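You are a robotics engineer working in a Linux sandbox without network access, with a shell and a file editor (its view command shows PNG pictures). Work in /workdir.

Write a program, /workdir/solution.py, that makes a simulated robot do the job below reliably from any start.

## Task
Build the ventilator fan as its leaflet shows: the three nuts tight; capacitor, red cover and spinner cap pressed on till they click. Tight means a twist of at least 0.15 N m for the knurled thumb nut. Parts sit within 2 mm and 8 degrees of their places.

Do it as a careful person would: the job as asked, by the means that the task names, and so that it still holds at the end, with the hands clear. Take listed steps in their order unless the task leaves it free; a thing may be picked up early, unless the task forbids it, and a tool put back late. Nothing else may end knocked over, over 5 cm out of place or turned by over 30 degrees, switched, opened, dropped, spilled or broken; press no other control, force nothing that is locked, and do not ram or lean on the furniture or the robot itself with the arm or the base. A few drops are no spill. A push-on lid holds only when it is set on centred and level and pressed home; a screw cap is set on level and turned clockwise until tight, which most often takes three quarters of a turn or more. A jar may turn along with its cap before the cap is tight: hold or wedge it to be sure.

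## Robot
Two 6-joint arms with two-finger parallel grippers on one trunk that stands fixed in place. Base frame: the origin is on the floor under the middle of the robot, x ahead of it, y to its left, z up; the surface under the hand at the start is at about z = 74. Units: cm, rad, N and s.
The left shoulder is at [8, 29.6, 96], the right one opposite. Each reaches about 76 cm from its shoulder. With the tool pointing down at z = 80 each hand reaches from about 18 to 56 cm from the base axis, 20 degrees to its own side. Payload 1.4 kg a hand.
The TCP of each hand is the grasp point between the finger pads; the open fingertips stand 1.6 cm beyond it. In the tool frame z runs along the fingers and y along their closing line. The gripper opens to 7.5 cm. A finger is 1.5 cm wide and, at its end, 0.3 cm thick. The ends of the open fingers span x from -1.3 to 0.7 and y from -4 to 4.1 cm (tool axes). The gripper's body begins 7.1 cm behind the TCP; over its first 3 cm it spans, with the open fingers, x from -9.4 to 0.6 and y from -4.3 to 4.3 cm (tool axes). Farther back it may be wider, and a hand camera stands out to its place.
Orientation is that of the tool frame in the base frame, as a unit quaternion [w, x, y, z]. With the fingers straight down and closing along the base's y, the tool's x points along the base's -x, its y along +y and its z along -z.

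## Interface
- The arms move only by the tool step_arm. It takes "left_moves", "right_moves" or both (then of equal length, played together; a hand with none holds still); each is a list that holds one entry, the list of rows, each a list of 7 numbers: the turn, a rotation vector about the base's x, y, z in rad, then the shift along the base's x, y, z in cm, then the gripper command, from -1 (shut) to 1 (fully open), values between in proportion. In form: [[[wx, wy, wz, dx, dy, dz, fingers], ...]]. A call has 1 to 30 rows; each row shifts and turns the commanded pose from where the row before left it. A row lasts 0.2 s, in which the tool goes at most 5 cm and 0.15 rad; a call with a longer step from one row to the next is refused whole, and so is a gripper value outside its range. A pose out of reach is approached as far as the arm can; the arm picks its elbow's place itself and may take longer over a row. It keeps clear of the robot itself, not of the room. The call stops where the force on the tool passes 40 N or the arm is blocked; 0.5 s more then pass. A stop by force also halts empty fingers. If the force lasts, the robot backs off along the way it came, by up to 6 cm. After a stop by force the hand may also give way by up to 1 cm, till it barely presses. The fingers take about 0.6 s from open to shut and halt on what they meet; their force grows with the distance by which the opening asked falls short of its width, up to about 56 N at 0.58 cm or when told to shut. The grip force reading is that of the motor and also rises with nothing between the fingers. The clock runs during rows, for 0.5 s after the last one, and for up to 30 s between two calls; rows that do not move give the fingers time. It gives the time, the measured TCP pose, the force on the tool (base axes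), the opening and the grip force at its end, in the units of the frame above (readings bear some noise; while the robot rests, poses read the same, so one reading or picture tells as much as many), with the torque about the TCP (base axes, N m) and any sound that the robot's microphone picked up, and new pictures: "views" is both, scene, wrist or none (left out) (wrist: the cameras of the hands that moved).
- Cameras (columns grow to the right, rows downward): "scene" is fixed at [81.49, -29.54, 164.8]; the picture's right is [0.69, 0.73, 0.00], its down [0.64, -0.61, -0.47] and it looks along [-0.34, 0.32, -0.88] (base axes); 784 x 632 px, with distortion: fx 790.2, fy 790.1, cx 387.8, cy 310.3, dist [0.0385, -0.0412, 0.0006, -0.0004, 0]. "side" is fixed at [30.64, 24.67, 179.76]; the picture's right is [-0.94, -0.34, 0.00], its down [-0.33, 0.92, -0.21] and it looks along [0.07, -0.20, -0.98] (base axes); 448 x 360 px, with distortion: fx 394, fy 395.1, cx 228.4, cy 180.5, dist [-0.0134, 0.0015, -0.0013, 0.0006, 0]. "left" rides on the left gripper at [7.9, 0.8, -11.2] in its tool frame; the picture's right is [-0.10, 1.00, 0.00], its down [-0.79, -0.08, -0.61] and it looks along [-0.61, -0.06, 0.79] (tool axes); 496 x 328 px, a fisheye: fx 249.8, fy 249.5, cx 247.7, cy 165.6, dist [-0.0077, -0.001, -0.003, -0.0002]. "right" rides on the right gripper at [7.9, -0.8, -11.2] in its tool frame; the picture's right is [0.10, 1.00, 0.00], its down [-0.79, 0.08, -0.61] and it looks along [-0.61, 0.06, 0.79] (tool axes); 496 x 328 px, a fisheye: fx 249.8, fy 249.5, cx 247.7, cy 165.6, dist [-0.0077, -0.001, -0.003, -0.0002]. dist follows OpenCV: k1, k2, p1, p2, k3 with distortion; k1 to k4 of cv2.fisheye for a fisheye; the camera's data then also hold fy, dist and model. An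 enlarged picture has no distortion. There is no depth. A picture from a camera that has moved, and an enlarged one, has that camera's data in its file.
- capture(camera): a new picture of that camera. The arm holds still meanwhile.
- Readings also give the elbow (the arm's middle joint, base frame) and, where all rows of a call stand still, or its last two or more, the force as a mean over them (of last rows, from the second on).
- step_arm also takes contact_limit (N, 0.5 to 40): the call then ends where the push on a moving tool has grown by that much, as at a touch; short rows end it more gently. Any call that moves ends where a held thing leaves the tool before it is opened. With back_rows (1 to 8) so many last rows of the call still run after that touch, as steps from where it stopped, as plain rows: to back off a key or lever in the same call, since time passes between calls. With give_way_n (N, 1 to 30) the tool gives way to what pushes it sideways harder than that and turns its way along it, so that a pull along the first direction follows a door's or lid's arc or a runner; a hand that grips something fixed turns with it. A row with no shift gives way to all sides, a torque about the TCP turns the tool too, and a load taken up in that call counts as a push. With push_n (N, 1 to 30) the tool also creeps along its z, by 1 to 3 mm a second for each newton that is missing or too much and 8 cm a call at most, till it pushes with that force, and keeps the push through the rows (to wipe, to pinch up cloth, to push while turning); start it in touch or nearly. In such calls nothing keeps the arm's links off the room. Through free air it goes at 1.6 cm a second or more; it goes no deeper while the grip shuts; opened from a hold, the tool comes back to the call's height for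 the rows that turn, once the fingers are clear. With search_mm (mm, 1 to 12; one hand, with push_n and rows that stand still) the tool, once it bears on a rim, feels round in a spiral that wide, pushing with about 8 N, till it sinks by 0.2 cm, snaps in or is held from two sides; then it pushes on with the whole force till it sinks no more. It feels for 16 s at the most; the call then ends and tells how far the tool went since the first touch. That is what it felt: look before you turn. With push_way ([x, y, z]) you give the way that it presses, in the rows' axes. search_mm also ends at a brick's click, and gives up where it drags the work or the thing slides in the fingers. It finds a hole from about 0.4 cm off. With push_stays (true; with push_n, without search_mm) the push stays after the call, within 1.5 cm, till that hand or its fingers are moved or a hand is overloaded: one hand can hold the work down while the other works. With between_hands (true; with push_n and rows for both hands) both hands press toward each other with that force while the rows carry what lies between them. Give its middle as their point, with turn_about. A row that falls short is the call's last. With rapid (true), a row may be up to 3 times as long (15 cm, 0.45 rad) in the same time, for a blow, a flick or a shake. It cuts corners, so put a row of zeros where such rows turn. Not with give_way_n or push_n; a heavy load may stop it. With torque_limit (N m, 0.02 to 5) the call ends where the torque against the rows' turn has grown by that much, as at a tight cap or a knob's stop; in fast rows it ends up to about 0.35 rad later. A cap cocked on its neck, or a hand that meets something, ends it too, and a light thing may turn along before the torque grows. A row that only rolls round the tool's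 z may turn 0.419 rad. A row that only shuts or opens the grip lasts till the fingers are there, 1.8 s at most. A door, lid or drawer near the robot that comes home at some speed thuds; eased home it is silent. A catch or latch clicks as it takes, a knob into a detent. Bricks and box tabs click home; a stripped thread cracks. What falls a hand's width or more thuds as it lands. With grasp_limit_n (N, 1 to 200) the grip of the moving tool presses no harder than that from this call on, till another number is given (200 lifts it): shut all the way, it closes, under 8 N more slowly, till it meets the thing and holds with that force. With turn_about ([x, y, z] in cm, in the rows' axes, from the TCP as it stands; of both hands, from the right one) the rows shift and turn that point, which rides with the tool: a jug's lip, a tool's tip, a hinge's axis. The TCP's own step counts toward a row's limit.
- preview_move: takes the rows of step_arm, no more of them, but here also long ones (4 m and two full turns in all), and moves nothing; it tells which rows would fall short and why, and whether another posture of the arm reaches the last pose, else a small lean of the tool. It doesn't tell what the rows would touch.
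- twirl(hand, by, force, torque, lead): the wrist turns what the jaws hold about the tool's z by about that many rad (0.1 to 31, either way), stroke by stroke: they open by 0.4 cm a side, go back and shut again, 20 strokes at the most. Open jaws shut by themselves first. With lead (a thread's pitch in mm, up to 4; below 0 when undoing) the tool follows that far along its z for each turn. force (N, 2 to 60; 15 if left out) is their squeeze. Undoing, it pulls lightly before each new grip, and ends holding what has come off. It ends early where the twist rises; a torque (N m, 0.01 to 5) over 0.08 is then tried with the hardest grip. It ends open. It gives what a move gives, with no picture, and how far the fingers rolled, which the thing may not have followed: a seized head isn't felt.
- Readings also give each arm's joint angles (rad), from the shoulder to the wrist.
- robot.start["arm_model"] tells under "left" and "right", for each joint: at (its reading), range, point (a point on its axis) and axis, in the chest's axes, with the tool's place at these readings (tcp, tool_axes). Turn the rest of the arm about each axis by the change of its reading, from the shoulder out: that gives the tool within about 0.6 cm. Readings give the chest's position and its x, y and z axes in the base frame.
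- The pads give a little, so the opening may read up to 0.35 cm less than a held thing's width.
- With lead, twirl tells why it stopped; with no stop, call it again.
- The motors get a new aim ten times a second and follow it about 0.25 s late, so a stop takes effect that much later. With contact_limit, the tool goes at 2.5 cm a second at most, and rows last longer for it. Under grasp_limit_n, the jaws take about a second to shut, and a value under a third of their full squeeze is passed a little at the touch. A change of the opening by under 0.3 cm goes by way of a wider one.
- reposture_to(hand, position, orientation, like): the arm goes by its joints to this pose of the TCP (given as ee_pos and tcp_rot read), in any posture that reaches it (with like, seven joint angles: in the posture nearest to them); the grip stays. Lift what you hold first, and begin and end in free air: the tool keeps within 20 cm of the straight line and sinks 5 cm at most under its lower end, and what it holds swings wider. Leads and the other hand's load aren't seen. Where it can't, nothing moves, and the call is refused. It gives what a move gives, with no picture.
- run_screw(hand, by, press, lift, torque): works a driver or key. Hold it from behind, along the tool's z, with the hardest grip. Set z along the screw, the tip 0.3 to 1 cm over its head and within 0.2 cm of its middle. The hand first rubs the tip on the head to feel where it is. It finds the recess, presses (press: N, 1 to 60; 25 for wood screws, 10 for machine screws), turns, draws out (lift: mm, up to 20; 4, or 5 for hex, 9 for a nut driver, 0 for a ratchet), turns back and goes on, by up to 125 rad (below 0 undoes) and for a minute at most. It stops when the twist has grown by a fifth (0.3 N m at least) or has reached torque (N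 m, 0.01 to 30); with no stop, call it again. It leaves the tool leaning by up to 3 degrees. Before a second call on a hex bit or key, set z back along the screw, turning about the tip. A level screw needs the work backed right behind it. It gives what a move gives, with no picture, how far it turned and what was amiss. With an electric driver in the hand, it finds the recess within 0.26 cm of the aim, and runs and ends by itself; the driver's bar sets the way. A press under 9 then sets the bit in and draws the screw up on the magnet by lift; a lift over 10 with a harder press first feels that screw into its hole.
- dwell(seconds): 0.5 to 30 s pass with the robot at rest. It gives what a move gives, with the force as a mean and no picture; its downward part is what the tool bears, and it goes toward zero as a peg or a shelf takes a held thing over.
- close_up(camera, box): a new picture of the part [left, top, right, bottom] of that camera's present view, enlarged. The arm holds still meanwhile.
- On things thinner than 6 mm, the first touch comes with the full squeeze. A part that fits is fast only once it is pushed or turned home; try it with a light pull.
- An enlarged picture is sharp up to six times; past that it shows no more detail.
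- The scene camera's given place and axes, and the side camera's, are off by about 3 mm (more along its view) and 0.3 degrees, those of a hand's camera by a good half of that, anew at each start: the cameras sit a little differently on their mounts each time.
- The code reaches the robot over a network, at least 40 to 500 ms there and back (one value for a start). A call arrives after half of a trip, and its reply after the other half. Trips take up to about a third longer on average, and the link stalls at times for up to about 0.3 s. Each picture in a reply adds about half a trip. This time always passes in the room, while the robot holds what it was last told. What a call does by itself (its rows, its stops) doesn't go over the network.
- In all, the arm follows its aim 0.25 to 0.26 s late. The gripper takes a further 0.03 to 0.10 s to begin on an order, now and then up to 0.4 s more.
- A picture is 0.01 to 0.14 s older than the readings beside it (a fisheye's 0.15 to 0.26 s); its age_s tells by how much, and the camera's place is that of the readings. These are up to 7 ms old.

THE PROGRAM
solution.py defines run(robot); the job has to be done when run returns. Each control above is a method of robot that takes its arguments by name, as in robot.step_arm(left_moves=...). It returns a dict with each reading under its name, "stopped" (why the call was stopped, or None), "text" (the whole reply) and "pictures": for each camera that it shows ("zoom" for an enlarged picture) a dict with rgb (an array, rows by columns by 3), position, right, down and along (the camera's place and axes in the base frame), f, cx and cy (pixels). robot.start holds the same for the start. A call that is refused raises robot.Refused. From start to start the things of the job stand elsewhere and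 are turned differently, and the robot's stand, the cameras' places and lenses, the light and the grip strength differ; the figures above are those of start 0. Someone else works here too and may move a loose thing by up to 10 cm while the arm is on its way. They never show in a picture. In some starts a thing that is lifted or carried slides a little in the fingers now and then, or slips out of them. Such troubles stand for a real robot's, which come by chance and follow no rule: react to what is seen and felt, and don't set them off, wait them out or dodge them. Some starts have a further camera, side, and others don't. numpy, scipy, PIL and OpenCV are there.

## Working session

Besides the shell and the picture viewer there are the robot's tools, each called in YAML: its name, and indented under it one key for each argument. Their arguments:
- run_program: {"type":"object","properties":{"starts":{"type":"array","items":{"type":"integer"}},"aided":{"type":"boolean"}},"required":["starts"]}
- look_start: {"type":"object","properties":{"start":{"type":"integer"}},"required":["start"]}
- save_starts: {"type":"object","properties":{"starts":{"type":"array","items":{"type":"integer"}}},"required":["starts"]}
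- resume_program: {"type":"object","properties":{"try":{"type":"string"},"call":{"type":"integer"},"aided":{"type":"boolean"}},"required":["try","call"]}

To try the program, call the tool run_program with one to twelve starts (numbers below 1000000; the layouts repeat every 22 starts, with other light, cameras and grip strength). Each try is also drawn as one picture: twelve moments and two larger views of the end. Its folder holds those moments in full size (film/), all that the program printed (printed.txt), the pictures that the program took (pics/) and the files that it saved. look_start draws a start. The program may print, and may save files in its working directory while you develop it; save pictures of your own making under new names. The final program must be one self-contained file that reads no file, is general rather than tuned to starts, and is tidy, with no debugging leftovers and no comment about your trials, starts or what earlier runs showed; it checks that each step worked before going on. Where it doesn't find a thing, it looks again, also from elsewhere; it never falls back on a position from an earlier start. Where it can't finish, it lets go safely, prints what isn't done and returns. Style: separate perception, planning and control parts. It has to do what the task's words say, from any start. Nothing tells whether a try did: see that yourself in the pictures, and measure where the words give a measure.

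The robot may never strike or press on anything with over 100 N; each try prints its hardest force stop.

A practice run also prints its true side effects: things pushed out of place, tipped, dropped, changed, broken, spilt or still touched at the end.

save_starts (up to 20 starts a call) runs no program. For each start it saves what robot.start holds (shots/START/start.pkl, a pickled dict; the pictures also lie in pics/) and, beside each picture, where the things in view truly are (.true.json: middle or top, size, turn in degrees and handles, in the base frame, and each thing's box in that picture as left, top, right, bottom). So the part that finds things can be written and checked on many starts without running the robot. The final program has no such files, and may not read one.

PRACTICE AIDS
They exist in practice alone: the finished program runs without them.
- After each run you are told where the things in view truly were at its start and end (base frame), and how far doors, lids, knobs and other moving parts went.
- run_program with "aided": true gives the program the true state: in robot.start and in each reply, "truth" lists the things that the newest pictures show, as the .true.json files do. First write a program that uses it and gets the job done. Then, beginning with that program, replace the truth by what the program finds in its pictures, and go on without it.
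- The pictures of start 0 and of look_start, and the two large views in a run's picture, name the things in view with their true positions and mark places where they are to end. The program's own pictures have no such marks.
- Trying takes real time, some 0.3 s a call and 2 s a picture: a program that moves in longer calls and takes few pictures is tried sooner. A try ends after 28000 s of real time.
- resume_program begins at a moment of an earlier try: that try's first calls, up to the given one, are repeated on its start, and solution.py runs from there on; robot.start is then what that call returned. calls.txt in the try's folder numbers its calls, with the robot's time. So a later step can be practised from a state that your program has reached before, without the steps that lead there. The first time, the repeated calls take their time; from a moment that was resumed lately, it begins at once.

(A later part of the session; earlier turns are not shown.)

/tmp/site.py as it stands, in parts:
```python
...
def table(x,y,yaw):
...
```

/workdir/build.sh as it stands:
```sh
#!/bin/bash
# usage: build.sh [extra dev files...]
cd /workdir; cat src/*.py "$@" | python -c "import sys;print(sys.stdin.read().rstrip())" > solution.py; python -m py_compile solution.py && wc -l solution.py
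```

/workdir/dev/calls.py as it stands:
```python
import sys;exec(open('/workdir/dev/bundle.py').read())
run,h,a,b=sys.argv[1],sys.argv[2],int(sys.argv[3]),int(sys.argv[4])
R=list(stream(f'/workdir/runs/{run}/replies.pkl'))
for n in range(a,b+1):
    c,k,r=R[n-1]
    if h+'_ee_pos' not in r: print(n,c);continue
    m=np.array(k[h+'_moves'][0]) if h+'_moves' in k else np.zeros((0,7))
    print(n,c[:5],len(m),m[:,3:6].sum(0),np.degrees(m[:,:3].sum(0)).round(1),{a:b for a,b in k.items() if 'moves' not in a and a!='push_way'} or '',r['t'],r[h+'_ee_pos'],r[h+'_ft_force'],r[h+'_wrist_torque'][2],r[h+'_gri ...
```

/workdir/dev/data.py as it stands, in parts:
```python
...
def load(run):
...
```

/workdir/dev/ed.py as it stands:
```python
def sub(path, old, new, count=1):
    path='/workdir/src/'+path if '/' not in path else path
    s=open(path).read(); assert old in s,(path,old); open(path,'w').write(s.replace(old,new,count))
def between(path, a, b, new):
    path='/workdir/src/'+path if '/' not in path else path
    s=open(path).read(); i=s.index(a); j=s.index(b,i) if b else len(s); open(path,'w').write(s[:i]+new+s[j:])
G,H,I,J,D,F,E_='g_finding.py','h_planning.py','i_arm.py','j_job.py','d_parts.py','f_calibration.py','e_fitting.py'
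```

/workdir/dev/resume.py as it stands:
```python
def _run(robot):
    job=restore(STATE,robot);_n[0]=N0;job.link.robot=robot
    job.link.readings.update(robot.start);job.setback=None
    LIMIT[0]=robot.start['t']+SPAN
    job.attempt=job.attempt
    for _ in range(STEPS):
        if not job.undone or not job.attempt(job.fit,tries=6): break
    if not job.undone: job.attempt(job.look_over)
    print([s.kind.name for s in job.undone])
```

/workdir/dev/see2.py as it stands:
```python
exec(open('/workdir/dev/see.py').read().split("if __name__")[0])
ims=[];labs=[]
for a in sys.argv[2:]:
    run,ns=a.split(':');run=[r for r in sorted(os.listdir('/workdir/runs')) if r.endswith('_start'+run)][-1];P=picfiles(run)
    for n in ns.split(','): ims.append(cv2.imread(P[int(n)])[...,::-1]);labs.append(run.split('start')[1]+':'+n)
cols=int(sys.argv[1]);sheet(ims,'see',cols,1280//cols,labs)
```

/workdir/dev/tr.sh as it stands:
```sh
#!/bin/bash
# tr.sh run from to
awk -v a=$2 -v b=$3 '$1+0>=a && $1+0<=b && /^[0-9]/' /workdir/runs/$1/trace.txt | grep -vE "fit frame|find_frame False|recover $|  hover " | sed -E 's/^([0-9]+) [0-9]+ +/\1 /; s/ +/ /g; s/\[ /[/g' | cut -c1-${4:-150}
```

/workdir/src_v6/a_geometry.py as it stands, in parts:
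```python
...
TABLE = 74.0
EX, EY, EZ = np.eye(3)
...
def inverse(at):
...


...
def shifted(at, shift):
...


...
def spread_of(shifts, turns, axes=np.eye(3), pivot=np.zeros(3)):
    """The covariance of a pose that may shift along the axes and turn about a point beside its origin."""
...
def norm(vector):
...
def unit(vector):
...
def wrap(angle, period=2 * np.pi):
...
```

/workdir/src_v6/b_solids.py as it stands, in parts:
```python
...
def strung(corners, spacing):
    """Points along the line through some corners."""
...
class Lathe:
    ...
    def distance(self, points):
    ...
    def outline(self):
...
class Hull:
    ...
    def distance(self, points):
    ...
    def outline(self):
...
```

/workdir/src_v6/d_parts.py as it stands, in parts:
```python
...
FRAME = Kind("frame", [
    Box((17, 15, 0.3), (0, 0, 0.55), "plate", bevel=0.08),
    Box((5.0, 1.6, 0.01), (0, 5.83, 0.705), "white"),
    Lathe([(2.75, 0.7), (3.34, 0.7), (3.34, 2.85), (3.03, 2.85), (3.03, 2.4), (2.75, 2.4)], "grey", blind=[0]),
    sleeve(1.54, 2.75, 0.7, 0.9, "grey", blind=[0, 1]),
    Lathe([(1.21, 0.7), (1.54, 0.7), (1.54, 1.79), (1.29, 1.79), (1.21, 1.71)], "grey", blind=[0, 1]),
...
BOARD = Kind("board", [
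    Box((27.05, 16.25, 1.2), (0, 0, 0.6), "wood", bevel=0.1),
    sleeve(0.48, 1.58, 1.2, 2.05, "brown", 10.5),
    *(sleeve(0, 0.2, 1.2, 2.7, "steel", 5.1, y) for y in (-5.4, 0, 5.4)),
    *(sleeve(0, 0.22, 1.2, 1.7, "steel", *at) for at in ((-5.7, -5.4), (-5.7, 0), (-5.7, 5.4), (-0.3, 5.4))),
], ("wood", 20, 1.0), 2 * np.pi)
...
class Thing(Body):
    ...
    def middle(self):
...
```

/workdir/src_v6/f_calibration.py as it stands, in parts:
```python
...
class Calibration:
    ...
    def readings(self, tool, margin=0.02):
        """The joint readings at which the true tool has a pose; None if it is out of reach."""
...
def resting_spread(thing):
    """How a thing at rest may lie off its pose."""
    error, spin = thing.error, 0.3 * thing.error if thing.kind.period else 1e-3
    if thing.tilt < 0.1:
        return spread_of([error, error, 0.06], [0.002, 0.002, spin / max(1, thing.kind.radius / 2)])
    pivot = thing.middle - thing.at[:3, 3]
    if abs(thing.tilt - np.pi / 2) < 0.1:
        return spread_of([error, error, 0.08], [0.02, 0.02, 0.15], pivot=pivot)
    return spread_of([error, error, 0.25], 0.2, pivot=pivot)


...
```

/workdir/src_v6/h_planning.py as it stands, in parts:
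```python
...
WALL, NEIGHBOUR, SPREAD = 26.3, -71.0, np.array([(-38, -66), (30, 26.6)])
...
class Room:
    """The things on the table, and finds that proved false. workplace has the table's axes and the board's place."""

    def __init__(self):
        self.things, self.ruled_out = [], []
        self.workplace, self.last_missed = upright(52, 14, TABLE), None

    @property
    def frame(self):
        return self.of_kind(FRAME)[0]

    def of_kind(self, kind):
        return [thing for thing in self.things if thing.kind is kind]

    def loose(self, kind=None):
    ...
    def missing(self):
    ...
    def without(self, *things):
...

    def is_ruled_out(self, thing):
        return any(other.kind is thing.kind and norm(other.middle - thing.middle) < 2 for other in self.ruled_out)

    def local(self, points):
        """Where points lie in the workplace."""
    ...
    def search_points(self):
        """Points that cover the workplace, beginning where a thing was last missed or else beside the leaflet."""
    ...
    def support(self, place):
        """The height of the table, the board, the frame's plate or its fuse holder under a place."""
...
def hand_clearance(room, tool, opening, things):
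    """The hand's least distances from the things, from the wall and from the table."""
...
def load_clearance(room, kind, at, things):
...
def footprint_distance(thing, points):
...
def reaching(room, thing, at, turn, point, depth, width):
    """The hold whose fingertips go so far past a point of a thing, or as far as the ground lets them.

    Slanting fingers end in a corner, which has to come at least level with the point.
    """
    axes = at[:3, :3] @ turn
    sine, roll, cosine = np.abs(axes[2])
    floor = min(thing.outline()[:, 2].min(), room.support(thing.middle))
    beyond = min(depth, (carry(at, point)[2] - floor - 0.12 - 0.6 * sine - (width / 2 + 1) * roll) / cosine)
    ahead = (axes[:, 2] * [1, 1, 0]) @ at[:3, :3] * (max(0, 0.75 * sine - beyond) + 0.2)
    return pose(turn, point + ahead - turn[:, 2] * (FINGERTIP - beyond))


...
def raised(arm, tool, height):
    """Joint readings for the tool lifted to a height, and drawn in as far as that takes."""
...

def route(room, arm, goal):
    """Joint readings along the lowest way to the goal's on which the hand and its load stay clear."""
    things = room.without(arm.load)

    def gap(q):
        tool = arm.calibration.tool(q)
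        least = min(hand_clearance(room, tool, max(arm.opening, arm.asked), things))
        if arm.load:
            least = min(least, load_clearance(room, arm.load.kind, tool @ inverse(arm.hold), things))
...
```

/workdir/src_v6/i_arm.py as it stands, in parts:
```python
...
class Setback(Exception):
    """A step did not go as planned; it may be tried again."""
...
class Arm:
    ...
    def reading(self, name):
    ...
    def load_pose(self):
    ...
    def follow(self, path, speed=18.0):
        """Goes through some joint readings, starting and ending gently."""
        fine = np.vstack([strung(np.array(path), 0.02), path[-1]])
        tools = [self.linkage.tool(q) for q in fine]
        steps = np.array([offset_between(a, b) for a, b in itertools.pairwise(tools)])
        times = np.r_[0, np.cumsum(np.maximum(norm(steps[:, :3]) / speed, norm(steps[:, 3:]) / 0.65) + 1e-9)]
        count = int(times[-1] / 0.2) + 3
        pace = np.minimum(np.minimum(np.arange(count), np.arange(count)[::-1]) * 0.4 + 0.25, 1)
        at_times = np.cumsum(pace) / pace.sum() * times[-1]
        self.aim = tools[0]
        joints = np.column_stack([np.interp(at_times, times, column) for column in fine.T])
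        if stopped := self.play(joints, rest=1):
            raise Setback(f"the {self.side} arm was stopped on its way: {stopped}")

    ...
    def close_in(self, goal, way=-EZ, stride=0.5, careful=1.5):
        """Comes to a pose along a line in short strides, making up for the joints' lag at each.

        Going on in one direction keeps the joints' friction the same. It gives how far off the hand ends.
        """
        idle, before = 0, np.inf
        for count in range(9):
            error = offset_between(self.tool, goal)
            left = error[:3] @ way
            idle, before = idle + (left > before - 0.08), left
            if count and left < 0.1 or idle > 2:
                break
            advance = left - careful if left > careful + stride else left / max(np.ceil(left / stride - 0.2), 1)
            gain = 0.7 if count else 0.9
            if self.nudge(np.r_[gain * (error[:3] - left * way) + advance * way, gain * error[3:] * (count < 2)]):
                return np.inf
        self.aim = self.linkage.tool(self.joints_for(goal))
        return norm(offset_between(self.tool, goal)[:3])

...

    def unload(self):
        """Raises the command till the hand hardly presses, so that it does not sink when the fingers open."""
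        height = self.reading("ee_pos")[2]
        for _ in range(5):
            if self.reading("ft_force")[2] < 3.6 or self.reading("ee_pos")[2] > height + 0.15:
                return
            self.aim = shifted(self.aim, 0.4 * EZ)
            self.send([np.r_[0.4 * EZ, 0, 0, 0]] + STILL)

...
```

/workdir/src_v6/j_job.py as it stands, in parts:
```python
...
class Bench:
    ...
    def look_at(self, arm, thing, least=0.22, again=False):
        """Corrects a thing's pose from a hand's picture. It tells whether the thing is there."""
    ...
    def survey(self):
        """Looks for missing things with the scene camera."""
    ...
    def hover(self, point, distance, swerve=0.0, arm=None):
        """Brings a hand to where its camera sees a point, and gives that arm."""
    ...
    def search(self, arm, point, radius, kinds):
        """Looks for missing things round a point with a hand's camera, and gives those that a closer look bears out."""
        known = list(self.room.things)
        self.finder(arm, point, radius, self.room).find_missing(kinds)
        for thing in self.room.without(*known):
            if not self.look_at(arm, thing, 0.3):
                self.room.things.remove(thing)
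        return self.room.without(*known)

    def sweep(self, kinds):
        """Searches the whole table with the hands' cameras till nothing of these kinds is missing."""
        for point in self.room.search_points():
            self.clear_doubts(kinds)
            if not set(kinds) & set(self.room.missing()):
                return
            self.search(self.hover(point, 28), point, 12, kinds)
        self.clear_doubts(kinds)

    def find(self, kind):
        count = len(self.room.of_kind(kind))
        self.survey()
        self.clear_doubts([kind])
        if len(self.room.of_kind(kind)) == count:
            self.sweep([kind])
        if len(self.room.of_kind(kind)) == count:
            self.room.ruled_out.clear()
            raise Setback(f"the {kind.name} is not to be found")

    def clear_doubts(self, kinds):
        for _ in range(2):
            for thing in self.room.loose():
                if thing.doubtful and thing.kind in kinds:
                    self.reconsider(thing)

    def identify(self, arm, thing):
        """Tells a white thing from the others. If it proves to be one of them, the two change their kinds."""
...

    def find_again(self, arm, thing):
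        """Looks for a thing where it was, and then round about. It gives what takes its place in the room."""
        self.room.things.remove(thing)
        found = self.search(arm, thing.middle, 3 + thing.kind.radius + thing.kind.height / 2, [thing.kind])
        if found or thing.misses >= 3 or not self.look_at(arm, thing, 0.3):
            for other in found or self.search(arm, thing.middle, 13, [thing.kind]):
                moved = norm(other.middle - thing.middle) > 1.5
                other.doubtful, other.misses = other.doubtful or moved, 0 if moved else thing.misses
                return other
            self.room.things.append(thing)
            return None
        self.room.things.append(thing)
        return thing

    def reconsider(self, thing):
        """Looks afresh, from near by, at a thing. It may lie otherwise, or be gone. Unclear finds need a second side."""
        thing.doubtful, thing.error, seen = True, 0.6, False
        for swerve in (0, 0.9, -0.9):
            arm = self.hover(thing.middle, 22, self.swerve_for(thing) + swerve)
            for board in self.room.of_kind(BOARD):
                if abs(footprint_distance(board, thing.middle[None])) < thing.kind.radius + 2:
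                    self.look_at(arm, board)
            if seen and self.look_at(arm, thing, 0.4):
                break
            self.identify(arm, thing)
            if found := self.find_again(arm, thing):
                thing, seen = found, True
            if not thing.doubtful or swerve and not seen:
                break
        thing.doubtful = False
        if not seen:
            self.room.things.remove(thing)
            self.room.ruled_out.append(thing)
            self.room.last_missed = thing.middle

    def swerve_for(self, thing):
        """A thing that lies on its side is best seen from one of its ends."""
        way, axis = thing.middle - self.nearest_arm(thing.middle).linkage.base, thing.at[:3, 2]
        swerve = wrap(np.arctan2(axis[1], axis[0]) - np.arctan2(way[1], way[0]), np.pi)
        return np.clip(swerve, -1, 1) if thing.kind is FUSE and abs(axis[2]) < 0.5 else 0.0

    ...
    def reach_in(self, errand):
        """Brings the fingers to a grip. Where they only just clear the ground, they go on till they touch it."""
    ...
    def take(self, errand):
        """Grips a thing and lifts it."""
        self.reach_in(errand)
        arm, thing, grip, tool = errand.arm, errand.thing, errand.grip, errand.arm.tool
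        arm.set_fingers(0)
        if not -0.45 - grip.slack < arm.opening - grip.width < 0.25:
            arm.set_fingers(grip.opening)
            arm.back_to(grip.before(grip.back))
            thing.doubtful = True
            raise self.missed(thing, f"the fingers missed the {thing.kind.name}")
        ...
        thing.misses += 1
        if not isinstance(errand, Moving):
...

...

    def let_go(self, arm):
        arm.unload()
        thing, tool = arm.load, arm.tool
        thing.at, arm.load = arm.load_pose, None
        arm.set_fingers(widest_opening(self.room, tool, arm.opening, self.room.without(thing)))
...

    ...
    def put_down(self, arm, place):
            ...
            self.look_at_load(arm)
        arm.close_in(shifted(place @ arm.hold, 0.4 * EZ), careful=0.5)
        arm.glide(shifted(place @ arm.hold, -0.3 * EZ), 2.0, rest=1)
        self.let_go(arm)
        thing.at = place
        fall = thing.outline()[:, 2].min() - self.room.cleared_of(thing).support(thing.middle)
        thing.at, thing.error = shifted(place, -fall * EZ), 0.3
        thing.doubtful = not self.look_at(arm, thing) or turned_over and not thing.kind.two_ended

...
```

View /workdir/v/see.jpg

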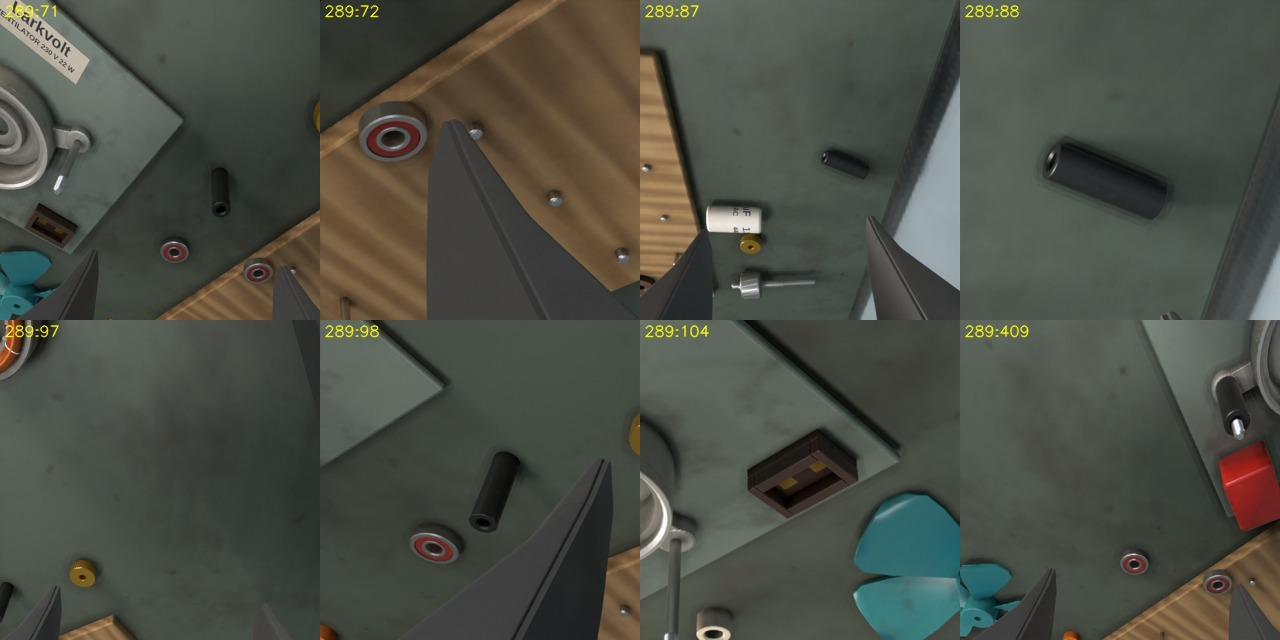

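```bash
cd /workdir && for r in 304 288 306; do echo == $r; dev/tr.sh 020_start$r 0 1200 140 | grep -v "fit board" | grep -B4 -A1 -E "SETBACK" | cut -c1-140; done; grep -n "STOP\|stopped" runs/020_start304/trace.txt | head -5 | cut -c1-200
```

```text
== 304
322 take Errand L tube[39.1 30.6 74.6] T90 cost 2.3 tilt54 w1.2 o2.8
324 fit tube s0.37 sh1.00 d [0.35 0. 0.18] [-0. -0.4 0.3] chi2
332 close_in 7 [0.07 0.04 -0.22] 0.9
333 !! step_arm stopped in row 1 (left hand): the force on the tool passed its limit at 45 N (the readings are from after the stop); the com
335 SETBACK the fingers missed the tube
336 fit
--
408 take Errand L tube[42.7 32.1 74.6] T90 cost 2.4 tilt55 w1.2 o2.8
410 fit tube s0.38 sh1.00 d [0.08 0.03 0.03] [-0. 0. 0.2] chi0
419 close_in 8 [-0.02 0.13 -0.15] 0.7
420 !! step_arm stopped in row 1 (left hand): the force on the tool passed its limit at 40 N (the readings are from after the stop); the com
422 SETBACK the fingers missed the tube
423 fit
== 288
59 let_go L
62 fit bearing s0.46 sh1.00 d [-0.14 0.14 0.05] [-0. 0.1 -0. ] chi0
62 take Errand L bearing[31.5 6.8 74. ] cost 0.5 tilt0 w2.4 o4.0
64 fit bearing s0.03 sh1.00 d [1.92 -0.27 0.03] [-0. 0. -0.] chi10
64 SETBACK the bearing is not where it was
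65 site_frame
--
330 fit
330 take Fitting L tube[56.7 11.9 74. ] cost 1.7 tilt0 w1.2 o2.8
333 fit tube s0.03 sh0.20 d [-1.26 0.28 -0.01] [0. 0. 0.] chi4
334 fit tube s0.41 sh1.00 d [0.07 -0.22 -0.13] [0.2 0.1 0. ] chi1
334 SETBACK no good grip on the tube
335 fit
335 take Errand L tube[59.9 16.9 75.2] cost 1.0 tilt25 w1.2 o2.8
337 fit tube s0.06 sh1.00 d [-1.93 0.62 -0.14] [0. -0. 0.] chi12
337 SETBACK the tube is not where it was
338 fit
--
392 DONE tube cpu 78
392 fit
392 take Errand L tube[56.8 11.7 74. ] cost 2.6 tilt19 w1.2 o2.8
394 fit tube s0.00 sh0.94 d [0.29 0.54 -0.08] [-0. -0. -0.] chi6
394 SETBACK the tube is not where it was
395 fit
--
659 fit end shield s0.49 sh0.91 d [0.06 -0.01 0.05] [0. -0.2 -4.4] chi1
659 held w3.09 [-0.06 0.04 0. -0. -0. 0. ]
659 set_in Fitting R shield[48.8 -22.5 74.8] cost 0.6 tilt0 w3.2 o4.8
660 !! step_arm stopped in row 9 (right hand): the held thing left the tool; the commanded pose is now the measured one
660 SETBACK the end shield slipped out of the fingers
660 fit
== 306
128 DONE capacitor cpu 33
128 fit
128 take Errand L carrier[55.5 9.8 73.9] cost 1.7 tilt19 w1.2 o2.8
131 fit fuse carrier s0.05 sh0.81 d [2.08 -1.63 0.11] [0. 0. 1.7] chi20
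131 SETBACK the fuse carrier is not where it was
132 fit
--
446 DONE nylon spacer cpu 58
446 fit
446 take Errand L bearing[73.8 29. 74. ] cost 3.5 tilt55 w2.4 o4.0
448 fit bearing s0.40 sh1.00 d [1.05 0.04 0.78] [0. 0.2 -0. ] chi7
448 SETBACK no good grip on the bearing
450 fit
--
736 lower 0.45 -> False
736 h 0.75 F [-3.2, 4.2, -4.3]
739 fit nut s0.27 sh0.75 d [-0.01 0. 0.03] [0.1 0.2 -0. ] chi0
739 fit nut s0.27 sh0.75 d [-0.02 0.03 0.05] [0.5 0.4 -0. ] chi0
741 SETBACK the frame is not where it was
742 put_down L [32. 17.5 74. ]
236:333 537   !! step_arm stopped in row 1 (left hand): the force on the tool passed its limit at 45 N (the readings are from after the stop); the commanded pose is now the measured one
288:420 675   !! step_arm stopped in row 1 (left hand): the force on the tool passed its limit at 40 N (the readings are from after the stop); the commanded pose is now the measured one
344:496 797   !! step_arm stopped in row 4 (right hand): the held thing left the tool; the commanded pose is now the measured one
533:728 1211   !! step_arm stopped in row 9 (right hand): the torque grew by the amount asked; the commanded pose is now the measured one
537:738 1225   !! step_arm stopped in row 4 (right hand): the torque grew by the amount asked; the commanded pose is now the measured one
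```

```bash
cd /workdir && python dev/calls.py 020_start304 left 325 335 | cut -c1-140; python dev/calls.py 020_start304 left 416 422 | cut -c1-140;  dev/tr.sh 020_start304 296 470 150 | grep -E "take|held|rake|close_in|SETB" | head -40; python dev/see2.py 4 304:324,410 306:741,448
```

```text
325 step_ 4 [ 0.22 -0.02 -2.09] [-0.  -0.4  0.3]  526.5 [36.4, 30.55, 77.3] [-0.7, -0.8, 2.0] 0.0 2.77 
326 step_ 3 [ 1.23  0.23 -1.15] [-0.3 -0.1 -0.3]  527.8 [37.72, 30.9, 76.18] [0.2, -0.4, 2.7] 0.05 2.77 
327 step_ 3 [ 0.27  0.   -0.27] [ 0.   0.  -0.5]  529.3 [38.12, 30.86, 76.09] [1.9, -3.6, 6.1] 0.14 2.77 
328 step_ 3 [ 0.16  0.15 -0.34] [ 0.  0. -0.]  530.7 [38.14, 30.99, 75.74] [-1.7, -1.3, 3.4] 0.04 2.77 
329 step_ 3 [ 0.36  0.11 -0.32] [ 0. -0. -0.]  532.1 [38.38, 30.99, 75.7] [-8.8, -5.3, 13.0] 0.26 2.77 
330 step_ 3 [ 0.17  0.05 -0.23] [ 0.  0. -0.]  533.4 [38.42, 31.02, 75.67] [-8.8, -3.0, 16.2] 0.1 2.77 
331 step_ 3 [ 0.11  0.04 -0.19] [ 0.  0. -0.]  534.8 [38.42, 31.03, 75.66] [-8.5, -3.1, 21.5] 0.44 2.78 
332 step_ 3 [ 0.08  0.02 -0.21] [ 0.  0. -0.]  536.1 [38.42, 31.05, 75.64] [-9.4, -3.6, 29.0] 0.21 2.78 
333 step_ 2 [0. 0. 0.] [0. 0. 0.]  537.2 [38.42, 31.28, 75.77] [-0.7, -0.3, 1.0] 0.04 1.8 stopped in row 1 (left hand): the force on the too
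334 step_ 2 [0. 0. 0.] [0. 0. 0.]  538.6 [38.42, 31.26, 75.75] [-0.8, -1.1, 3.8] 0.13 2.77 
335 step_ 4 [-2.29 -0.92  1.64] [ 0.5  1.  -0.2]  540.2 [36.07, 30.3, 77.26] [1.0, 0.4, -2.0] -0.02 2.77 
416 step_ 3 [ 0.23  0.14 -0.18] [ 0. -0. -0.]  669.7 [38.49, 30.46, 75.65] [-8.3, -3.7, 12.2] 0.03 2.75 
417 step_ 3 [ 0.09  0.08 -0.14] [ 0.  0. -0.]  671.0 [38.56, 30.45, 75.61] [-11.0, -6.0, 18.1] 0.29 2.75 
418 step_ 3 [ 0.06  0.08 -0.11] [ 0.  0. -0.]  672.5 [38.56, 30.46, 75.6] [-12.4, -5.6, 21.8] 0.33 2.75 
419 step_ 3 [ 0.06  0.08 -0.1 ] [ 0.  0. -0.]  673.9 [38.59, 30.47, 75.58] [-12.8, -7.2, 25.1] 0.54 2.76 
420 step_ 2 [0. 0. 0.] [0. 0. 0.]  674.9 [38.67, 30.55, 75.72] [1.0, -2.0, 3.8] 0.09 2.27 stopped in row 1 (left hand): the force on the too
421 step_ 2 [0. 0. 0.] [0. 0. 0.]  676.3 [38.69, 30.52, 75.74] [0.5, 0.3, 2.4] 0.1 2.78 
422 step_ 5 [-2.29 -1.17  1.71] [-0.   0.6  0.4]  678.0 [36.37, 29.44, 77.23] [0.3, 0.7, -0.8] -0.03 2.78 
301 take Moving L tube[41.2 28. 74.6] T90 cost 1.2 tilt0 w1.2 o2.8
311 close_in 7 [-0.03 -0. -0.15] 0.1
314 held w1.09 [0.03 0. -0. -0. -0. 0. ]
318 close_in 2 [-0.01 0.01 0.01] 0.3
322 take Errand L tube[39.1 30.6 74.6] T90 cost 2.3 tilt54 w1.2 o2.8
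332 close_in 7 [0.07 0.04 -0.22] 0.9
335 SETBACK the fingers missed the tube
341 take Errand L tube[39.2 30.4 74.6] T90 cost 3.3 tilt54 w1.2 o2.8
351 close_in 7 [0.07 0.1 -0.13] 0.8
354 held w1.09 [-0.04 -0.12 0.13 0.02 -0. 0.01]
360 close_in 4 [0.03 0.06 -0.03] 0.4
364 take Fitting L tube[36.4 34. 74. ] cost 0.6 tilt0 w1.2 o2.8
372 close_in 6 [-0.08 -0. 0.01] 0.3
375 held w1.06 [-0.02 -0.01 -0.01 -0. 0. 0. ]
383 close_in 5 [0.01 -0.05 0.13] 0.2
391 take Moving L tube[57.4 2.8 74.6] T89 cost 2.4 tilt14 w1.2 o2.8
397 close_in 4 [-0.06 -0.03 -0.08] 0.5
400 held w1.04 [-0.06 -0.07 0.03 0.01 -0. -0. ]
404 close_in 2 [0.05 -0.1 -0.1 ] 0.4
408 take Errand L tube[42.7 32.1 74.6] T90 cost 2.4 tilt55 w1.2 o2.8
419 close_in 8 [-0.02 0.13 -0.15] 0.7
422 SETBACK the fingers missed the tube
428 take Errand L tube[39.2 30.3 74.6] T90 cost 3.3 tilt54 w1.2 o2.8
436 close_in 5 [-0.38 0.03 -0.16] 0.7
439 held w1.06 [-0.02 -0.03 -0.33 0.01 -0. 0.01]
444 close_in 3 [-0.29 -0.09 0.03] 0.1
450 take Fitting L tube[36.6 34. 74. ] cost 0.4 tilt0 w1.2 o2.8
458 close_in 6 [0.03 0.04 -0.03] 0.2
461 held w1.06 [-0.01 -0.07 0.04 -0. -0. 0. ]
469 close_in 5 [-0. 0.06 -0.06] 0.3
```

View /workdir/v/see.jpg

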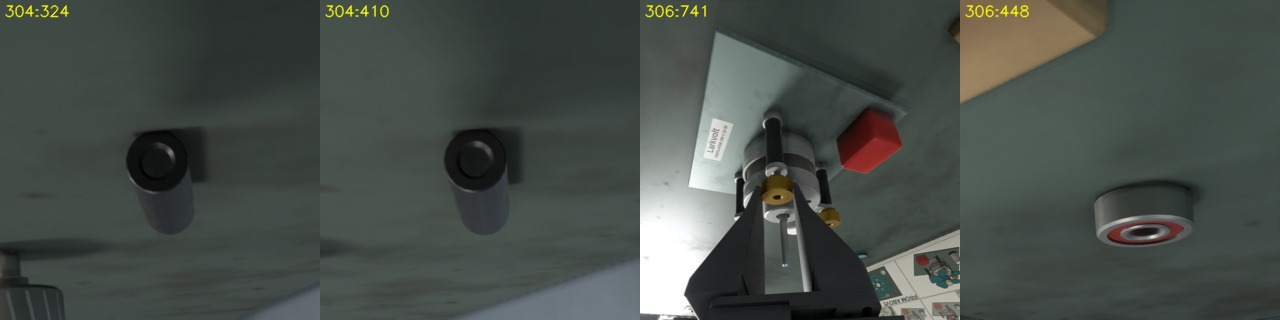

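```bash
cd /workdir && export OPENBLAS_NUM_THREADS=1 && grep -n "def unit" -A3 src/a_geometry.py && grep -n "def strung" -A8 src/a_geometry.py && python - <<'E'
exec(open('dev/ed.py').read())
# 1 routes
s=open(H).read();i=s.index("def route(room, arm, goal):")
open(H,'w').write(s[:i]+'''def ways_over(room, arm, goal):
    """Lists of joint readings that lead to the goal's: straight, and then ever higher and away from the wall."""
    ends = arm.tool, arm.calibration.tool(goal)
    off_wall = [shifted(tool, min(0, WALL - 12 - room.local(tool[:3, 3])[1]) * room.workplace[:3, 1]) for tool in ends]
    yield [arm.q, goal]
    for height in range(80, 101, 4):
        up, down = ([raised(arm, tool, rung) for rung in range(80, height + 1, 4) if rung == height or rung > tool[2, 3] + 3]
                    for tool in ends)
        vias = up + [raised(arm, tool, height) for tool in off_wall] + down[::-1]
        yield [arm.q, *(q for q in vias if q is not None), goal]


def route(room, arm, goal):
    """Joint readings along the lowest way to the goal's on which the hand and its load stay clear."""
    things = room.without(arm.load)

    def gaps(q):
        tool = arm.calibration.tool(q)
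        loads = [shifted(tool, -droop * EZ) @ inverse(arm.hold) for droop in (0, 1.5) if arm.load]
        return np.array([*hand_clearance(room, tool, max(arm.opening, arm.asked), things),
                         *(load_clearance(room, arm.load.kind, at, things) for at in loads)])

    ends = [(arm.linkage.tool(q)[:3, 3], gaps(q)) for q in (arm.q, goal)]
    best, best_risk = None, np.inf
    for path in ways_over(room, arm, goal):
        risks = np.zeros(1)
        for q in strung(np.array(path), 0.04):
            place, free = arm.linkage.tool(q)[:3, 3], gaps(q)
            wanted = np.min([at_end - 0.15 + 0.3 * norm((place - end)[:2]) for end, at_end in ends], 0)
            risks = np.maximum(risks, (np.minimum(wanted, 1.8) - free) / (np.maximum(free, 0) + 0.3))
            if risks.sum() >= best_risk:
                break
        if risks.sum() < best_risk:
            best, best_risk = path, risks.sum() - 0.03
        if best_risk < 0:
            break
    return best


''')
sub(I,'''        """Goes through some joint readings, starting and ending gently."""''','''        """Goes through some joint readings. It starts and ends gently, and lets the arm catch up at corners."""''',1)
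sub(I,'''        times = np.r_[0, np.cumsum(np.maximum(norm(steps[:, :3]) / speed, norm(steps[:, 3:]) / 0.65) + 1e-9)]
''','''        bends = np.r_[0, norm(np.diff(unit(steps[:, :3]), axis=0))] if len(path) > 2 else 0
        durations = np.maximum(norm(steps[:, :3]) / speed, norm(steps[:, 3:]) / 0.65) + 0.2 * bends
        times = np.r_[0, np.cumsum(durations + 1e-9)]
''',1)
# 2 things on their head
sub(F,"    if thing.tilt < 0.1:\n        return spread_of([error, error, 0.06]","    if abs(wrap(thing.tilt, np.pi)) < 0.1:\n        return spread_of([error, error, 0.06]",1)
sub(H,"floor = min(thing.outline()[:, 2].min(), room.support(thing.middle))","floor = np.clip(thing.outline()[:, 2].min(), TABLE, room.support(thing.middle))",1)
# 4 pressing on the table
sub(I,'''            if count and left < 0.1 or idle > 2:
''','''            if count and left < 0.1 or idle > 2 or idle and self.reading("ft_force") @ way < -15:
''',1)
sub(I,'''    def unload(self):
        """Raises the command till the hand hardly presses, so that it does not sink when the fingers open."""
        height = self.reading("ee_pos")[2]
        for _ in range(5):
            if self.reading("ft_force")[2] < 3.6 or''','''    def unload(self, force):
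        """Raises the command till the hand presses down with less than a force."""
        height = self.reading("ee_pos")[2]
        for _ in range(5):
            if self.reading("ft_force")[2] < force or''',1)
sub(J,'''    def let_go(self, arm):
        arm.unload()
''','''    def let_go(self, arm):
        """Opens the fingers once the hand hardly presses, so that it does not sink, and draws it back."""
        arm.unload(3.6)
''',1)
sub(J,'''        self.reach_in(errand)
        arm, thing, grip, tool = errand.arm, errand.thing, errand.grip, errand.arm.tool
''','''        self.reach_in(errand)
        errand.arm.unload(14)
        arm, thing, grip, tool = errand.arm, errand.thing, errand.grip, errand.arm.tool
''',1)
# 5 something under the frame
sub(J,'''        arm.close_in(shifted(place @ arm.hold, 0.4 * EZ), careful=0.5)
''','''        arm.close_in(shifted(place @ arm.hold, 0.4 * EZ), careful=0.5)
        if thing.kind is FRAME and place is not arm.grip.start and arm.load_pose[2, 3] > place[2, 3] + 1.1:
            for other in self.room.loose():
                other.doubtful = norm(other.middle - place[:3, 3]) < 20
            raise Setback("something lies under the frame")
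''',1)
# 3 searching
sub(J,'''            if not self.look_at(arm, thing, 0.3):
                self.room.things.remove(thing)
        return self.room.without(*known)
''','''            if not self.look_at(arm, thing, 0.24) or any(other.distance(thing.middle) < 0.3 for other in known
                                                         if other.kind is thing.kind):
                self.room.things.remove(thing)
        return self.room.without(*known)
''',1)
between(J,"    def sweep(self, kinds):","    def clear_doubts(self, kinds):",'''    def sweep(self, kinds):
        """Searches the whole table with the hands' cameras till nothing of these kinds is missing.

        If something still is then, finds that were set aside come back.
        """
        for point in self.room.search_points():
            self.clear_doubts(kinds)
            if not set(kinds) & set(self.room.missing()):
                return
            for thing in self.search(self.hover(point, 28), point, 12, kinds):
                thing.doubtful = thing.kind is not FRAME
        self.clear_doubts(kinds)
        self.room.take_back(kinds)

    def find(self, kind):
        count = len(self.room.of_kind(kind))
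        self.survey()
        self.clear_doubts([kind])
        if len(self.room.of_kind(kind)) == count:
            self.sweep([kind])
        if len(self.room.of_kind(kind)) == count:
            self.room.ruled_out.clear()
            raise Setback(f"the {kind.name} is not to be found")

''')
between(J,"    def find_again(self, arm, thing):","    def swerve_for(self, thing):",'''    def find_again(self, arm, thing):
        """Looks for a thing where it was, and then round about. It gives what takes its place in the room."""
        self.room.things.remove(thing)
        found = self.search(arm, thing.middle, 3 + thing.kind.radius + thing.kind.height / 2, [thing.kind])
        if found or thing.misses >= 3 or not self.look_at(arm, thing, 0.3):
            for other in found or self.search(arm, thing.middle, 13, [thing.kind]):
                moved = norm(other.middle - thing.middle) > 1.5
                other.doubtful, other.misses = other.doubtful or moved, 0 if moved else thing.misses
                return other
            self.room.things.append(thing)
            return None
        self.room.things.append(thing)
        return thing

    def reconsider(self, thing):
        """Looks afresh, from near by, at a thing. It may lie otherwise, or be gone. Unclear finds need a second side."""
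        thing.doubtful, thing.error, seen_at = True, 0.6, None
        for swerve in (0, 0.9, -0.9):
            arm = self.hover(thing.middle, 22, self.swerve_for(thing) + swerve)
            for board in self.room.of_kind(BOARD):
                if abs(footprint_distance(board, thing.middle[None])) < thing.kind.radius + 2:
                    self.look_at(arm, board)
            if seen_at is not None and self.look_at(arm, thing, 0.4):
                thing.doubtful = False
                return
            self.identify(arm, thing)
            if found := self.find_again(arm, thing):
                thing = found
                if not thing.doubtful or seen_at is not None and norm(thing.middle - seen_at) < 0.9:
                    thing.doubtful = False
                    return
                seen_at = thing.middle
            elif swerve and seen_at is None:
                break
        self.room.rule_out(thing, for_good=seen_at is None)

''')
sub(H,'''    """The things on the table, and finds that proved false. workplace has the table's axes and the board's place."""

    def __init__(self):
        self.things, self.ruled_out = [], []
''','''    """The things on the table. workplace has the table's axes and the board's place.

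    ruled_out are finds that proved false, and set_aside those that may be true if nothing better turns up.
    """

    def __init__(self):
        self.things, self.ruled_out, self.set_aside = [], [], []
''',1)
sub(H,'''    def is_ruled_out(self, thing):
        return any(other.kind is thing.kind and norm(other.middle - thing.middle) < 2 for other in self.ruled_out)
''','''    def rule_out(self, thing, for_good):
        self.things.remove(thing)
        (self.ruled_out if for_good else self.set_aside).append(thing)
        self.last_missed = thing.middle

    def is_ruled_out(self, thing):
        return any(other.kind is thing.kind and norm(other.middle - thing.middle) < 2
                   for other in self.ruled_out + self.set_aside)

    def take_back(self, kinds):
        """Lets finds that were set aside stand for missing things, those first that were tried least."""
        for thing in sorted(self.set_aside, key=lambda thing: thing.misses):
            if thing.kind in kinds and thing.kind in self.missing():
                self.set_aside.remove(thing)
                self.things.append(thing)
                thing.doubtful, thing.misses = False, 0
''',1)
E
sed -n '/    def fetch/,/    def bring/p' src/j_job.py
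```

```text
88:def unit(vector):
89-    vector = np.asarray(vector, float)
90-    return vector / np.maximum(norm(vector), 1e-12)[..., None]
91-
    def fetch(self, step):
        """Gets a part into a hand in a way that suits its place, and gives that errand."""
        for _ in range(9):
            self.clear_doubts([step.kind])
            if not (errand := next_errand(self.room, self.arms, step)):
                for thing in self.room.loose(step.kind):
                    self.reconsider(thing)
                errand = roundabout_errand(self.room, self.arms, step)
            if isinstance(errand, Fitting):
                self.take(errand)
                return errand
            if errand:
                self.shift(errand)
            elif step.kind in self.room.missing():
                self.find(step.kind)
            else:
                for thing in self.room.loose(step.kind):
                    thing.misses += 1
                raise Setback(f"no way to take the {step.kind.name}")
        raise Setback(f"the {step.kind.name} does not come to lie well")

    def bring(self, step):
```

```bash
cd /workdir && export OPENBLAS_NUM_THREADS=1; grep -n "def strung" -A8 src/*.py; cat > /tmp/e1.py <<'E'
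exec(open('dev/ed.py').read())
s=open(H).read();i=s.index("def route(room, arm, goal):")
open(H,'w').write(s[:i]+'''def ways_over(room, arm, goal):
    """Lists of joint readings that lead to the goal's: straight, and then ever higher and away from the wall."""
    ends = arm.tool, arm.calibration.tool(goal)
    off_wall = [shifted(tool, min(0, WALL - 12 - room.local(tool[:3, 3])[1]) * room.workplace[:3, 1]) for tool in ends]
    yield [arm.q, goal]
    for height in range(80, 101, 4):
        up, down = ([raised(arm, tool, rung) for rung in range(80, height + 1, 4)
                     if rung == height or rung > tool[2, 3] + 3] for tool in ends)
        vias = up + [raised(arm, tool, height) for tool in off_wall] + down[::-1]
        yield [arm.q, *(q for q in vias if q is not None), goal]


def route(room, arm, goal):
    """Joint readings along the lowest way to the goal's on which the hand and its load stay clear."""
    things = room.without(arm.load)

    def gaps(q):
        tool = arm.calibration.tool(q)
        loads = [shifted(tool, -droop * EZ) @ inverse(arm.hold) for droop in (0, 1.5) if arm.load]
        return np.array([*hand_clearance(room, tool, max(arm.opening, arm.asked), things),
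                         *(load_clearance(room, arm.load.kind, at, things) for at in loads)])

    ends = [(arm.linkage.tool(q)[:3, 3], gaps(q)) for q in (arm.q, goal)]
    best, best_risk = None, np.inf
    for path in ways_over(room, arm, goal):
        risks = np.zeros(1)
        for q in strung(np.array(path), 0.04):
            place, free = arm.linkage.tool(q)[:3, 3], gaps(q)
            wanted = np.min([at_end - 0.15 + 0.3 * norm((place - end)[:2]) for end, at_end in ends], 0)
            risks = np.maximum(risks, (np.minimum(wanted, 1.8) - free) / (np.maximum(free, 0) + 0.3))
            if risks.sum() >= best_risk:
                break
        if risks.sum() < best_risk:
            best, best_risk = path, risks.sum() - 0.03
        if best_risk < 0:
            break
    return best


''')
sub(I,'''        """Goes through some joint readings, starting and ending gently."""''','''        """Goes through some joint readings. It starts and ends gently, and lets the arm catch up at corners."""''',1)
sub(I,'''        times = np.r_[0, np.cumsum(np.maximum(norm(steps[:, :3]) / speed, norm(steps[:, 3:]) / 0.65) + 1e-9)]
''','''        bends = np.r_[0, norm(np.diff(unit(steps[:, :3]), axis=0))] if len(path) > 2 else 0
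        durations = np.maximum(norm(steps[:, :3]) / speed, norm(steps[:, 3:]) / 0.65) + 0.2 * bends
        times = np.r_[0, np.cumsum(durations + 1e-9)]
''',1)
sub(F,"    if thing.tilt < 0.1:\n        return spread_of([error, error, 0.06]","    if abs(wrap(thing.tilt, np.pi)) < 0.1:\n        return spread_of([error, error, 0.06]",1)
sub(H,"floor = min(thing.outline()[:, 2].min(), room.support(thing.middle))","floor = np.clip(thing.outline()[:, 2].min(), TABLE, room.support(thing.middle))",1)
sub(I,'''            if count and left < 0.1 or idle > 2:
''','''            if count and left < 0.1 or idle > 2 or idle and self.reading("ft_force") @ way < -15:
''',1)
sub(I,'''    def unload(self):
        """Raises the command till the hand hardly presses, so that it does not sink when the fingers open."""
        height = self.reading("ee_pos")[2]
        for _ in range(5):
            if self.reading("ft_force")[2] < 3.6 or''','''    def unload(self, force):
        """Raises the command till the hand presses down with less than a force."""
        height = self.reading("ee_pos")[2]
        for _ in range(5):
            if self.reading("ft_force")[2] < force or''',1)
sub(J,'''    def let_go(self, arm):
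        arm.unload()
''','''    def let_go(self, arm):
        """Opens the fingers once the hand hardly presses, so that it does not sink, and draws it back."""
        arm.unload(3.6)
''',1)
sub(J,'''        self.reach_in(errand)
        arm, thing, grip, tool = errand.arm, errand.thing, errand.grip, errand.arm.tool
''','''        self.reach_in(errand)
        errand.arm.unload(14)
        arm, thing, grip, tool = errand.arm, errand.thing, errand.grip, errand.arm.tool
''',1)
sub(J,'''        arm.close_in(shifted(place @ arm.hold, 0.4 * EZ), careful=0.5)
''','''        arm.close_in(shifted(place @ arm.hold, 0.4 * EZ), careful=0.5)
        if thing.kind is FRAME and place is not arm.grip.start and arm.load_pose[2, 3] > place[2, 3] + 1.1:
            for other in self.room.loose():
                other.doubtful |= norm(other.middle - place[:3, 3]) < 20
            raise Setback("something lies under the frame")
''',1)
sub(J,'''            if not self.look_at(arm, thing, 0.3):
                self.room.things.remove(thing)
        return self.room.without(*known)
''','''            there = self.look_at(arm, thing, 0.24)
            if not there or any(other.kind is thing.kind and other.distance(thing.middle) < 0.3 for other in known):
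                self.room.things.remove(thing)
        return self.room.without(*known)
''',1)
between(J,"    def sweep(self, kinds):","    def find(self, kind):",'''    def sweep(self, kinds):
        """Searches the whole table with the hands' cameras till nothing of these kinds is missing.

        If something still is then, finds that were set aside come back.
        """
        for point in self.room.search_points():
            self.clear_doubts(kinds)
            if not set(kinds) & set(self.room.missing()):
                return
            for thing in self.search(self.hover(point, 28), point, 12, kinds):
                thing.doubtful = thing.kind is not FRAME
        self.clear_doubts(kinds)
        self.room.take_back(kinds)

''')
between(J,"    def reconsider(self, thing):","    def swerve_for(self, thing):",'''    def reconsider(self, thing):
        """Looks afresh, from near by, at a thing. It may lie otherwise, or be gone. Unclear finds need a second side."""
        thing.doubtful, thing.error, seen_at = True, 0.6, None
        for swerve in (0, 0.9, -0.9):
            arm = self.hover(thing.middle, 22, self.swerve_for(thing) + swerve)
            for board in self.room.of_kind(BOARD):
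                if abs(footprint_distance(board, thing.middle[None])) < thing.kind.radius + 2:
                    self.look_at(arm, board)
            if seen_at is not None and self.look_at(arm, thing, 0.4):
                thing.doubtful = False
                return
            self.identify(arm, thing)
            if found := self.find_again(arm, thing):
                thing = found
                if not thing.doubtful or seen_at is not None and norm(thing.middle - seen_at) < 0.9:
                    thing.doubtful = False
                    return
                seen_at = thing.middle
            elif swerve and seen_at is None:
                break
        self.room.rule_out(thing, for_good=seen_at is None)

''')
sub(H,'''    """The things on the table, and finds that proved false. workplace has the table's axes and the board's place."""

    def __init__(self):
        self.things, self.ruled_out = [], []
''','''    """The things on the table. workplace has the table's axes and the board's place.

    ruled_out are finds that proved false, and set_aside those that may be true if nothing better turns up.
    """

    def __init__(self):
        self.things, self.ruled_out, self.set_aside = [], [], []
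''',1)
sub(H,'''    def is_ruled_out(self, thing):
        return any(other.kind is thing.kind and norm(other.middle - thing.middle) < 2 for other in self.ruled_out)
''','''    def rule_out(self, thing, for_good):
        self.things.remove(thing)
        (self.ruled_out if for_good else self.set_aside).append(thing)
        self.last_missed = thing.middle

    def is_ruled_out(self, thing):
        return any(other.kind is thing.kind and norm(other.middle - thing.middle) < 2
                   for other in self.ruled_out + self.set_aside)

    def take_back(self, kinds):
        """Lets finds that were set aside stand for missing things, those first that were tried least."""
        for thing in sorted(self.set_aside, key=lambda thing: thing.misses):
            if thing.kind in kinds and thing.kind in self.missing():
                self.set_aside.remove(thing)
                self.things.append(thing)
                thing.doubtful, thing.misses = False, 0
''',1)
sub(J,'''        for _ in range(9):
            self.clear_doubts([step.kind])
            if not (errand := next_errand''','''        things = self.room.loose(step.kind)
        if things and all(thing.misses > 3 for thing in things):
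            self.room.rule_out(things[0], for_good=False)
            self.find(step.kind)
        for _ in range(9):
            self.clear_doubts([step.kind])
            if not (errand := next_errand''',1)
E
python /tmp/e1.py && ./build.sh; grep -n "unload\|restore" dev/trace.py dev/resume.py | cut -c1-220
```

```text
src/b_solids.py:5:def strung(corners, spacing):
src/b_solids.py-6-    """Points along the line through some corners."""
src/b_solids.py-7-    return np.vstack([np.linspace(a, b, 1 + int(norm(b - a) / spacing), endpoint=False)
src/b_solids.py-8-                      for a, b in itertools.pairwise(corners)])
src/b_solids.py-9-
src/b_solids.py-10-
src/b_solids.py-11-class Lathe:
src/b_solids.py-12-    """A solid of revolution about a vertical axis. The profile (r, z) runs anticlockwise."""
src/b_solids.py-13-
dev/trace.py:73:_wrap(Arm,'unload',lambda s,n,r:_n[0]>n and say('unload',_n[0]-n,'F',s.reading('ft_force')))
dev/trace.py:98:def restore(path,robot):
dev/resume.py:2:    job=restore(STATE,robot);_n[0]=N0;job.link.robot=robotTraceback (most recent call last):
  File "/tmp/e1.py", line 2, in <module>
    s=open(H).read();i=s.index("def route(room, arm, goal):")
      ~~~~^^^
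FileNotFoundError: [Errno 2] No such file or directory: 'h_planning.py'
```

```bash
cd /workdir && cat dev/ed.py; sed -i "s#open(H)#open('src/'+H)#; s#open(H,'w')#open('src/'+H,'w')#" /tmp/e1.py && python /tmp/e1.py && ./build.sh; sed -n 95,112p dev/trace.py | cut -c1-240; grep -n "def _wrap" -A12 dev/trace.py | cut -c1-200
```

```text
def sub(path, old, new, count=1):
    path='/workdir/src/'+path if '/' not in path else path
    s=open(path).read(); assert old in s,(path,old); open(path,'w').write(s.replace(old,new,count))
def between(path, a, b, new):
    path='/workdir/src/'+path if '/' not in path else path
    s=open(path).read(); i=s.index(a); j=s.index(b,i) if b else len(s); open(path,'w').write(s[:i]+new+s[j:])
G,H,I,J,D,F,E_='g_finding.py','h_planning.py','i_arm.py','j_job.py','d_parts.py','f_calibration.py','e_fitting.py'
3009 solution.py
    except Exception as e: say('no checkpoint',repr(e)[:100])
    job.link.readings=keep
_ALL=[v for v in list(globals().values()) if isinstance(v,Kind)]
def restore(path,robot):
    K={k.name:k for k in _ALL}
    class U(pickle.Unpickler):
        def persistent_load(self,p): return None if p[0]=='none' else robot if p[0]=='robot' else globals()[p[1]] if p[0]=='class' else K[p[1]] if p[0]=='kind' else K[p[1]].solids
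    job=Job.__new__(Job);job.__dict__=U(open(path,'rb')).load();_link[0]=job.link;r=job.room
    if not hasattr(r,'workplace'): r.workplace=upright(*r.of_kind(BOARD)[0].at[:2,3],TABLE,yaw_of(r.of_kind(LEAFLET)[0].at))
    return job

_wrap(Job,'prepare',lambda s,n,r:(say('ROOM',*[_fmt(t) for t in s.room.things],'missing',_fmt(s.room.missing())),checkpoint(s,'p')))
_wrap(Job,'site_frame',lambda s,n,r:checkpoint(s,'f'))
_rec0=Job.recover
def _rec1(s,sb): checkpoint(s,'r');return _rec0(s,sb)
Job.recover=_rec1
_run=run
def run(robot):
63:def _wrap(owner,name,after):
64-    f=getattr(owner,name)
65-    def g(self,*a,**k):
66-        n=_n[0];r=f(self,*a,**k)
67-        try: after(self,n,r,*a)
68-        except Exception as e: say('trace error',name,repr(e)[:100])
69-        return r
70-    setattr(owner,name,g)
71-_wrap(Arm,'close_in',lambda s,n,r,goal,*a:say('close_in',_n[0]-n,offset_between(s.tool,goal)[:3],'%.1f'%np.degrees(norm(offset_between(s.tool,goal)[3:]))))
72-_wrap(Fitter,'lower',lambda s,n,r,*a:say('  h %.2f'%s.height,'F',s.arm.reading('ft_force')))
73-_wrap(Arm,'unload',lambda s,n,r:_n[0]>n and say('unload',_n[0]-n,'F',s.reading('ft_force')))
74-_wrap(Arm,'push',lambda s,n,r,*a:say('  z %.2f'%s.tool[2,3],'F',s.reading('ft_force')))
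75-_wrap(Fitter,'turn_nut',lambda s,n,r,*a:say('turn',*map(_fmt,a),r,'turns %.2f w%.2f'%(s.turns,s.arm.opening),'T',s.arm.reading('wrist_torque'),'F',s.arm.reading('ft_force'),'e',(s.tool_at(s.nut_hei
```

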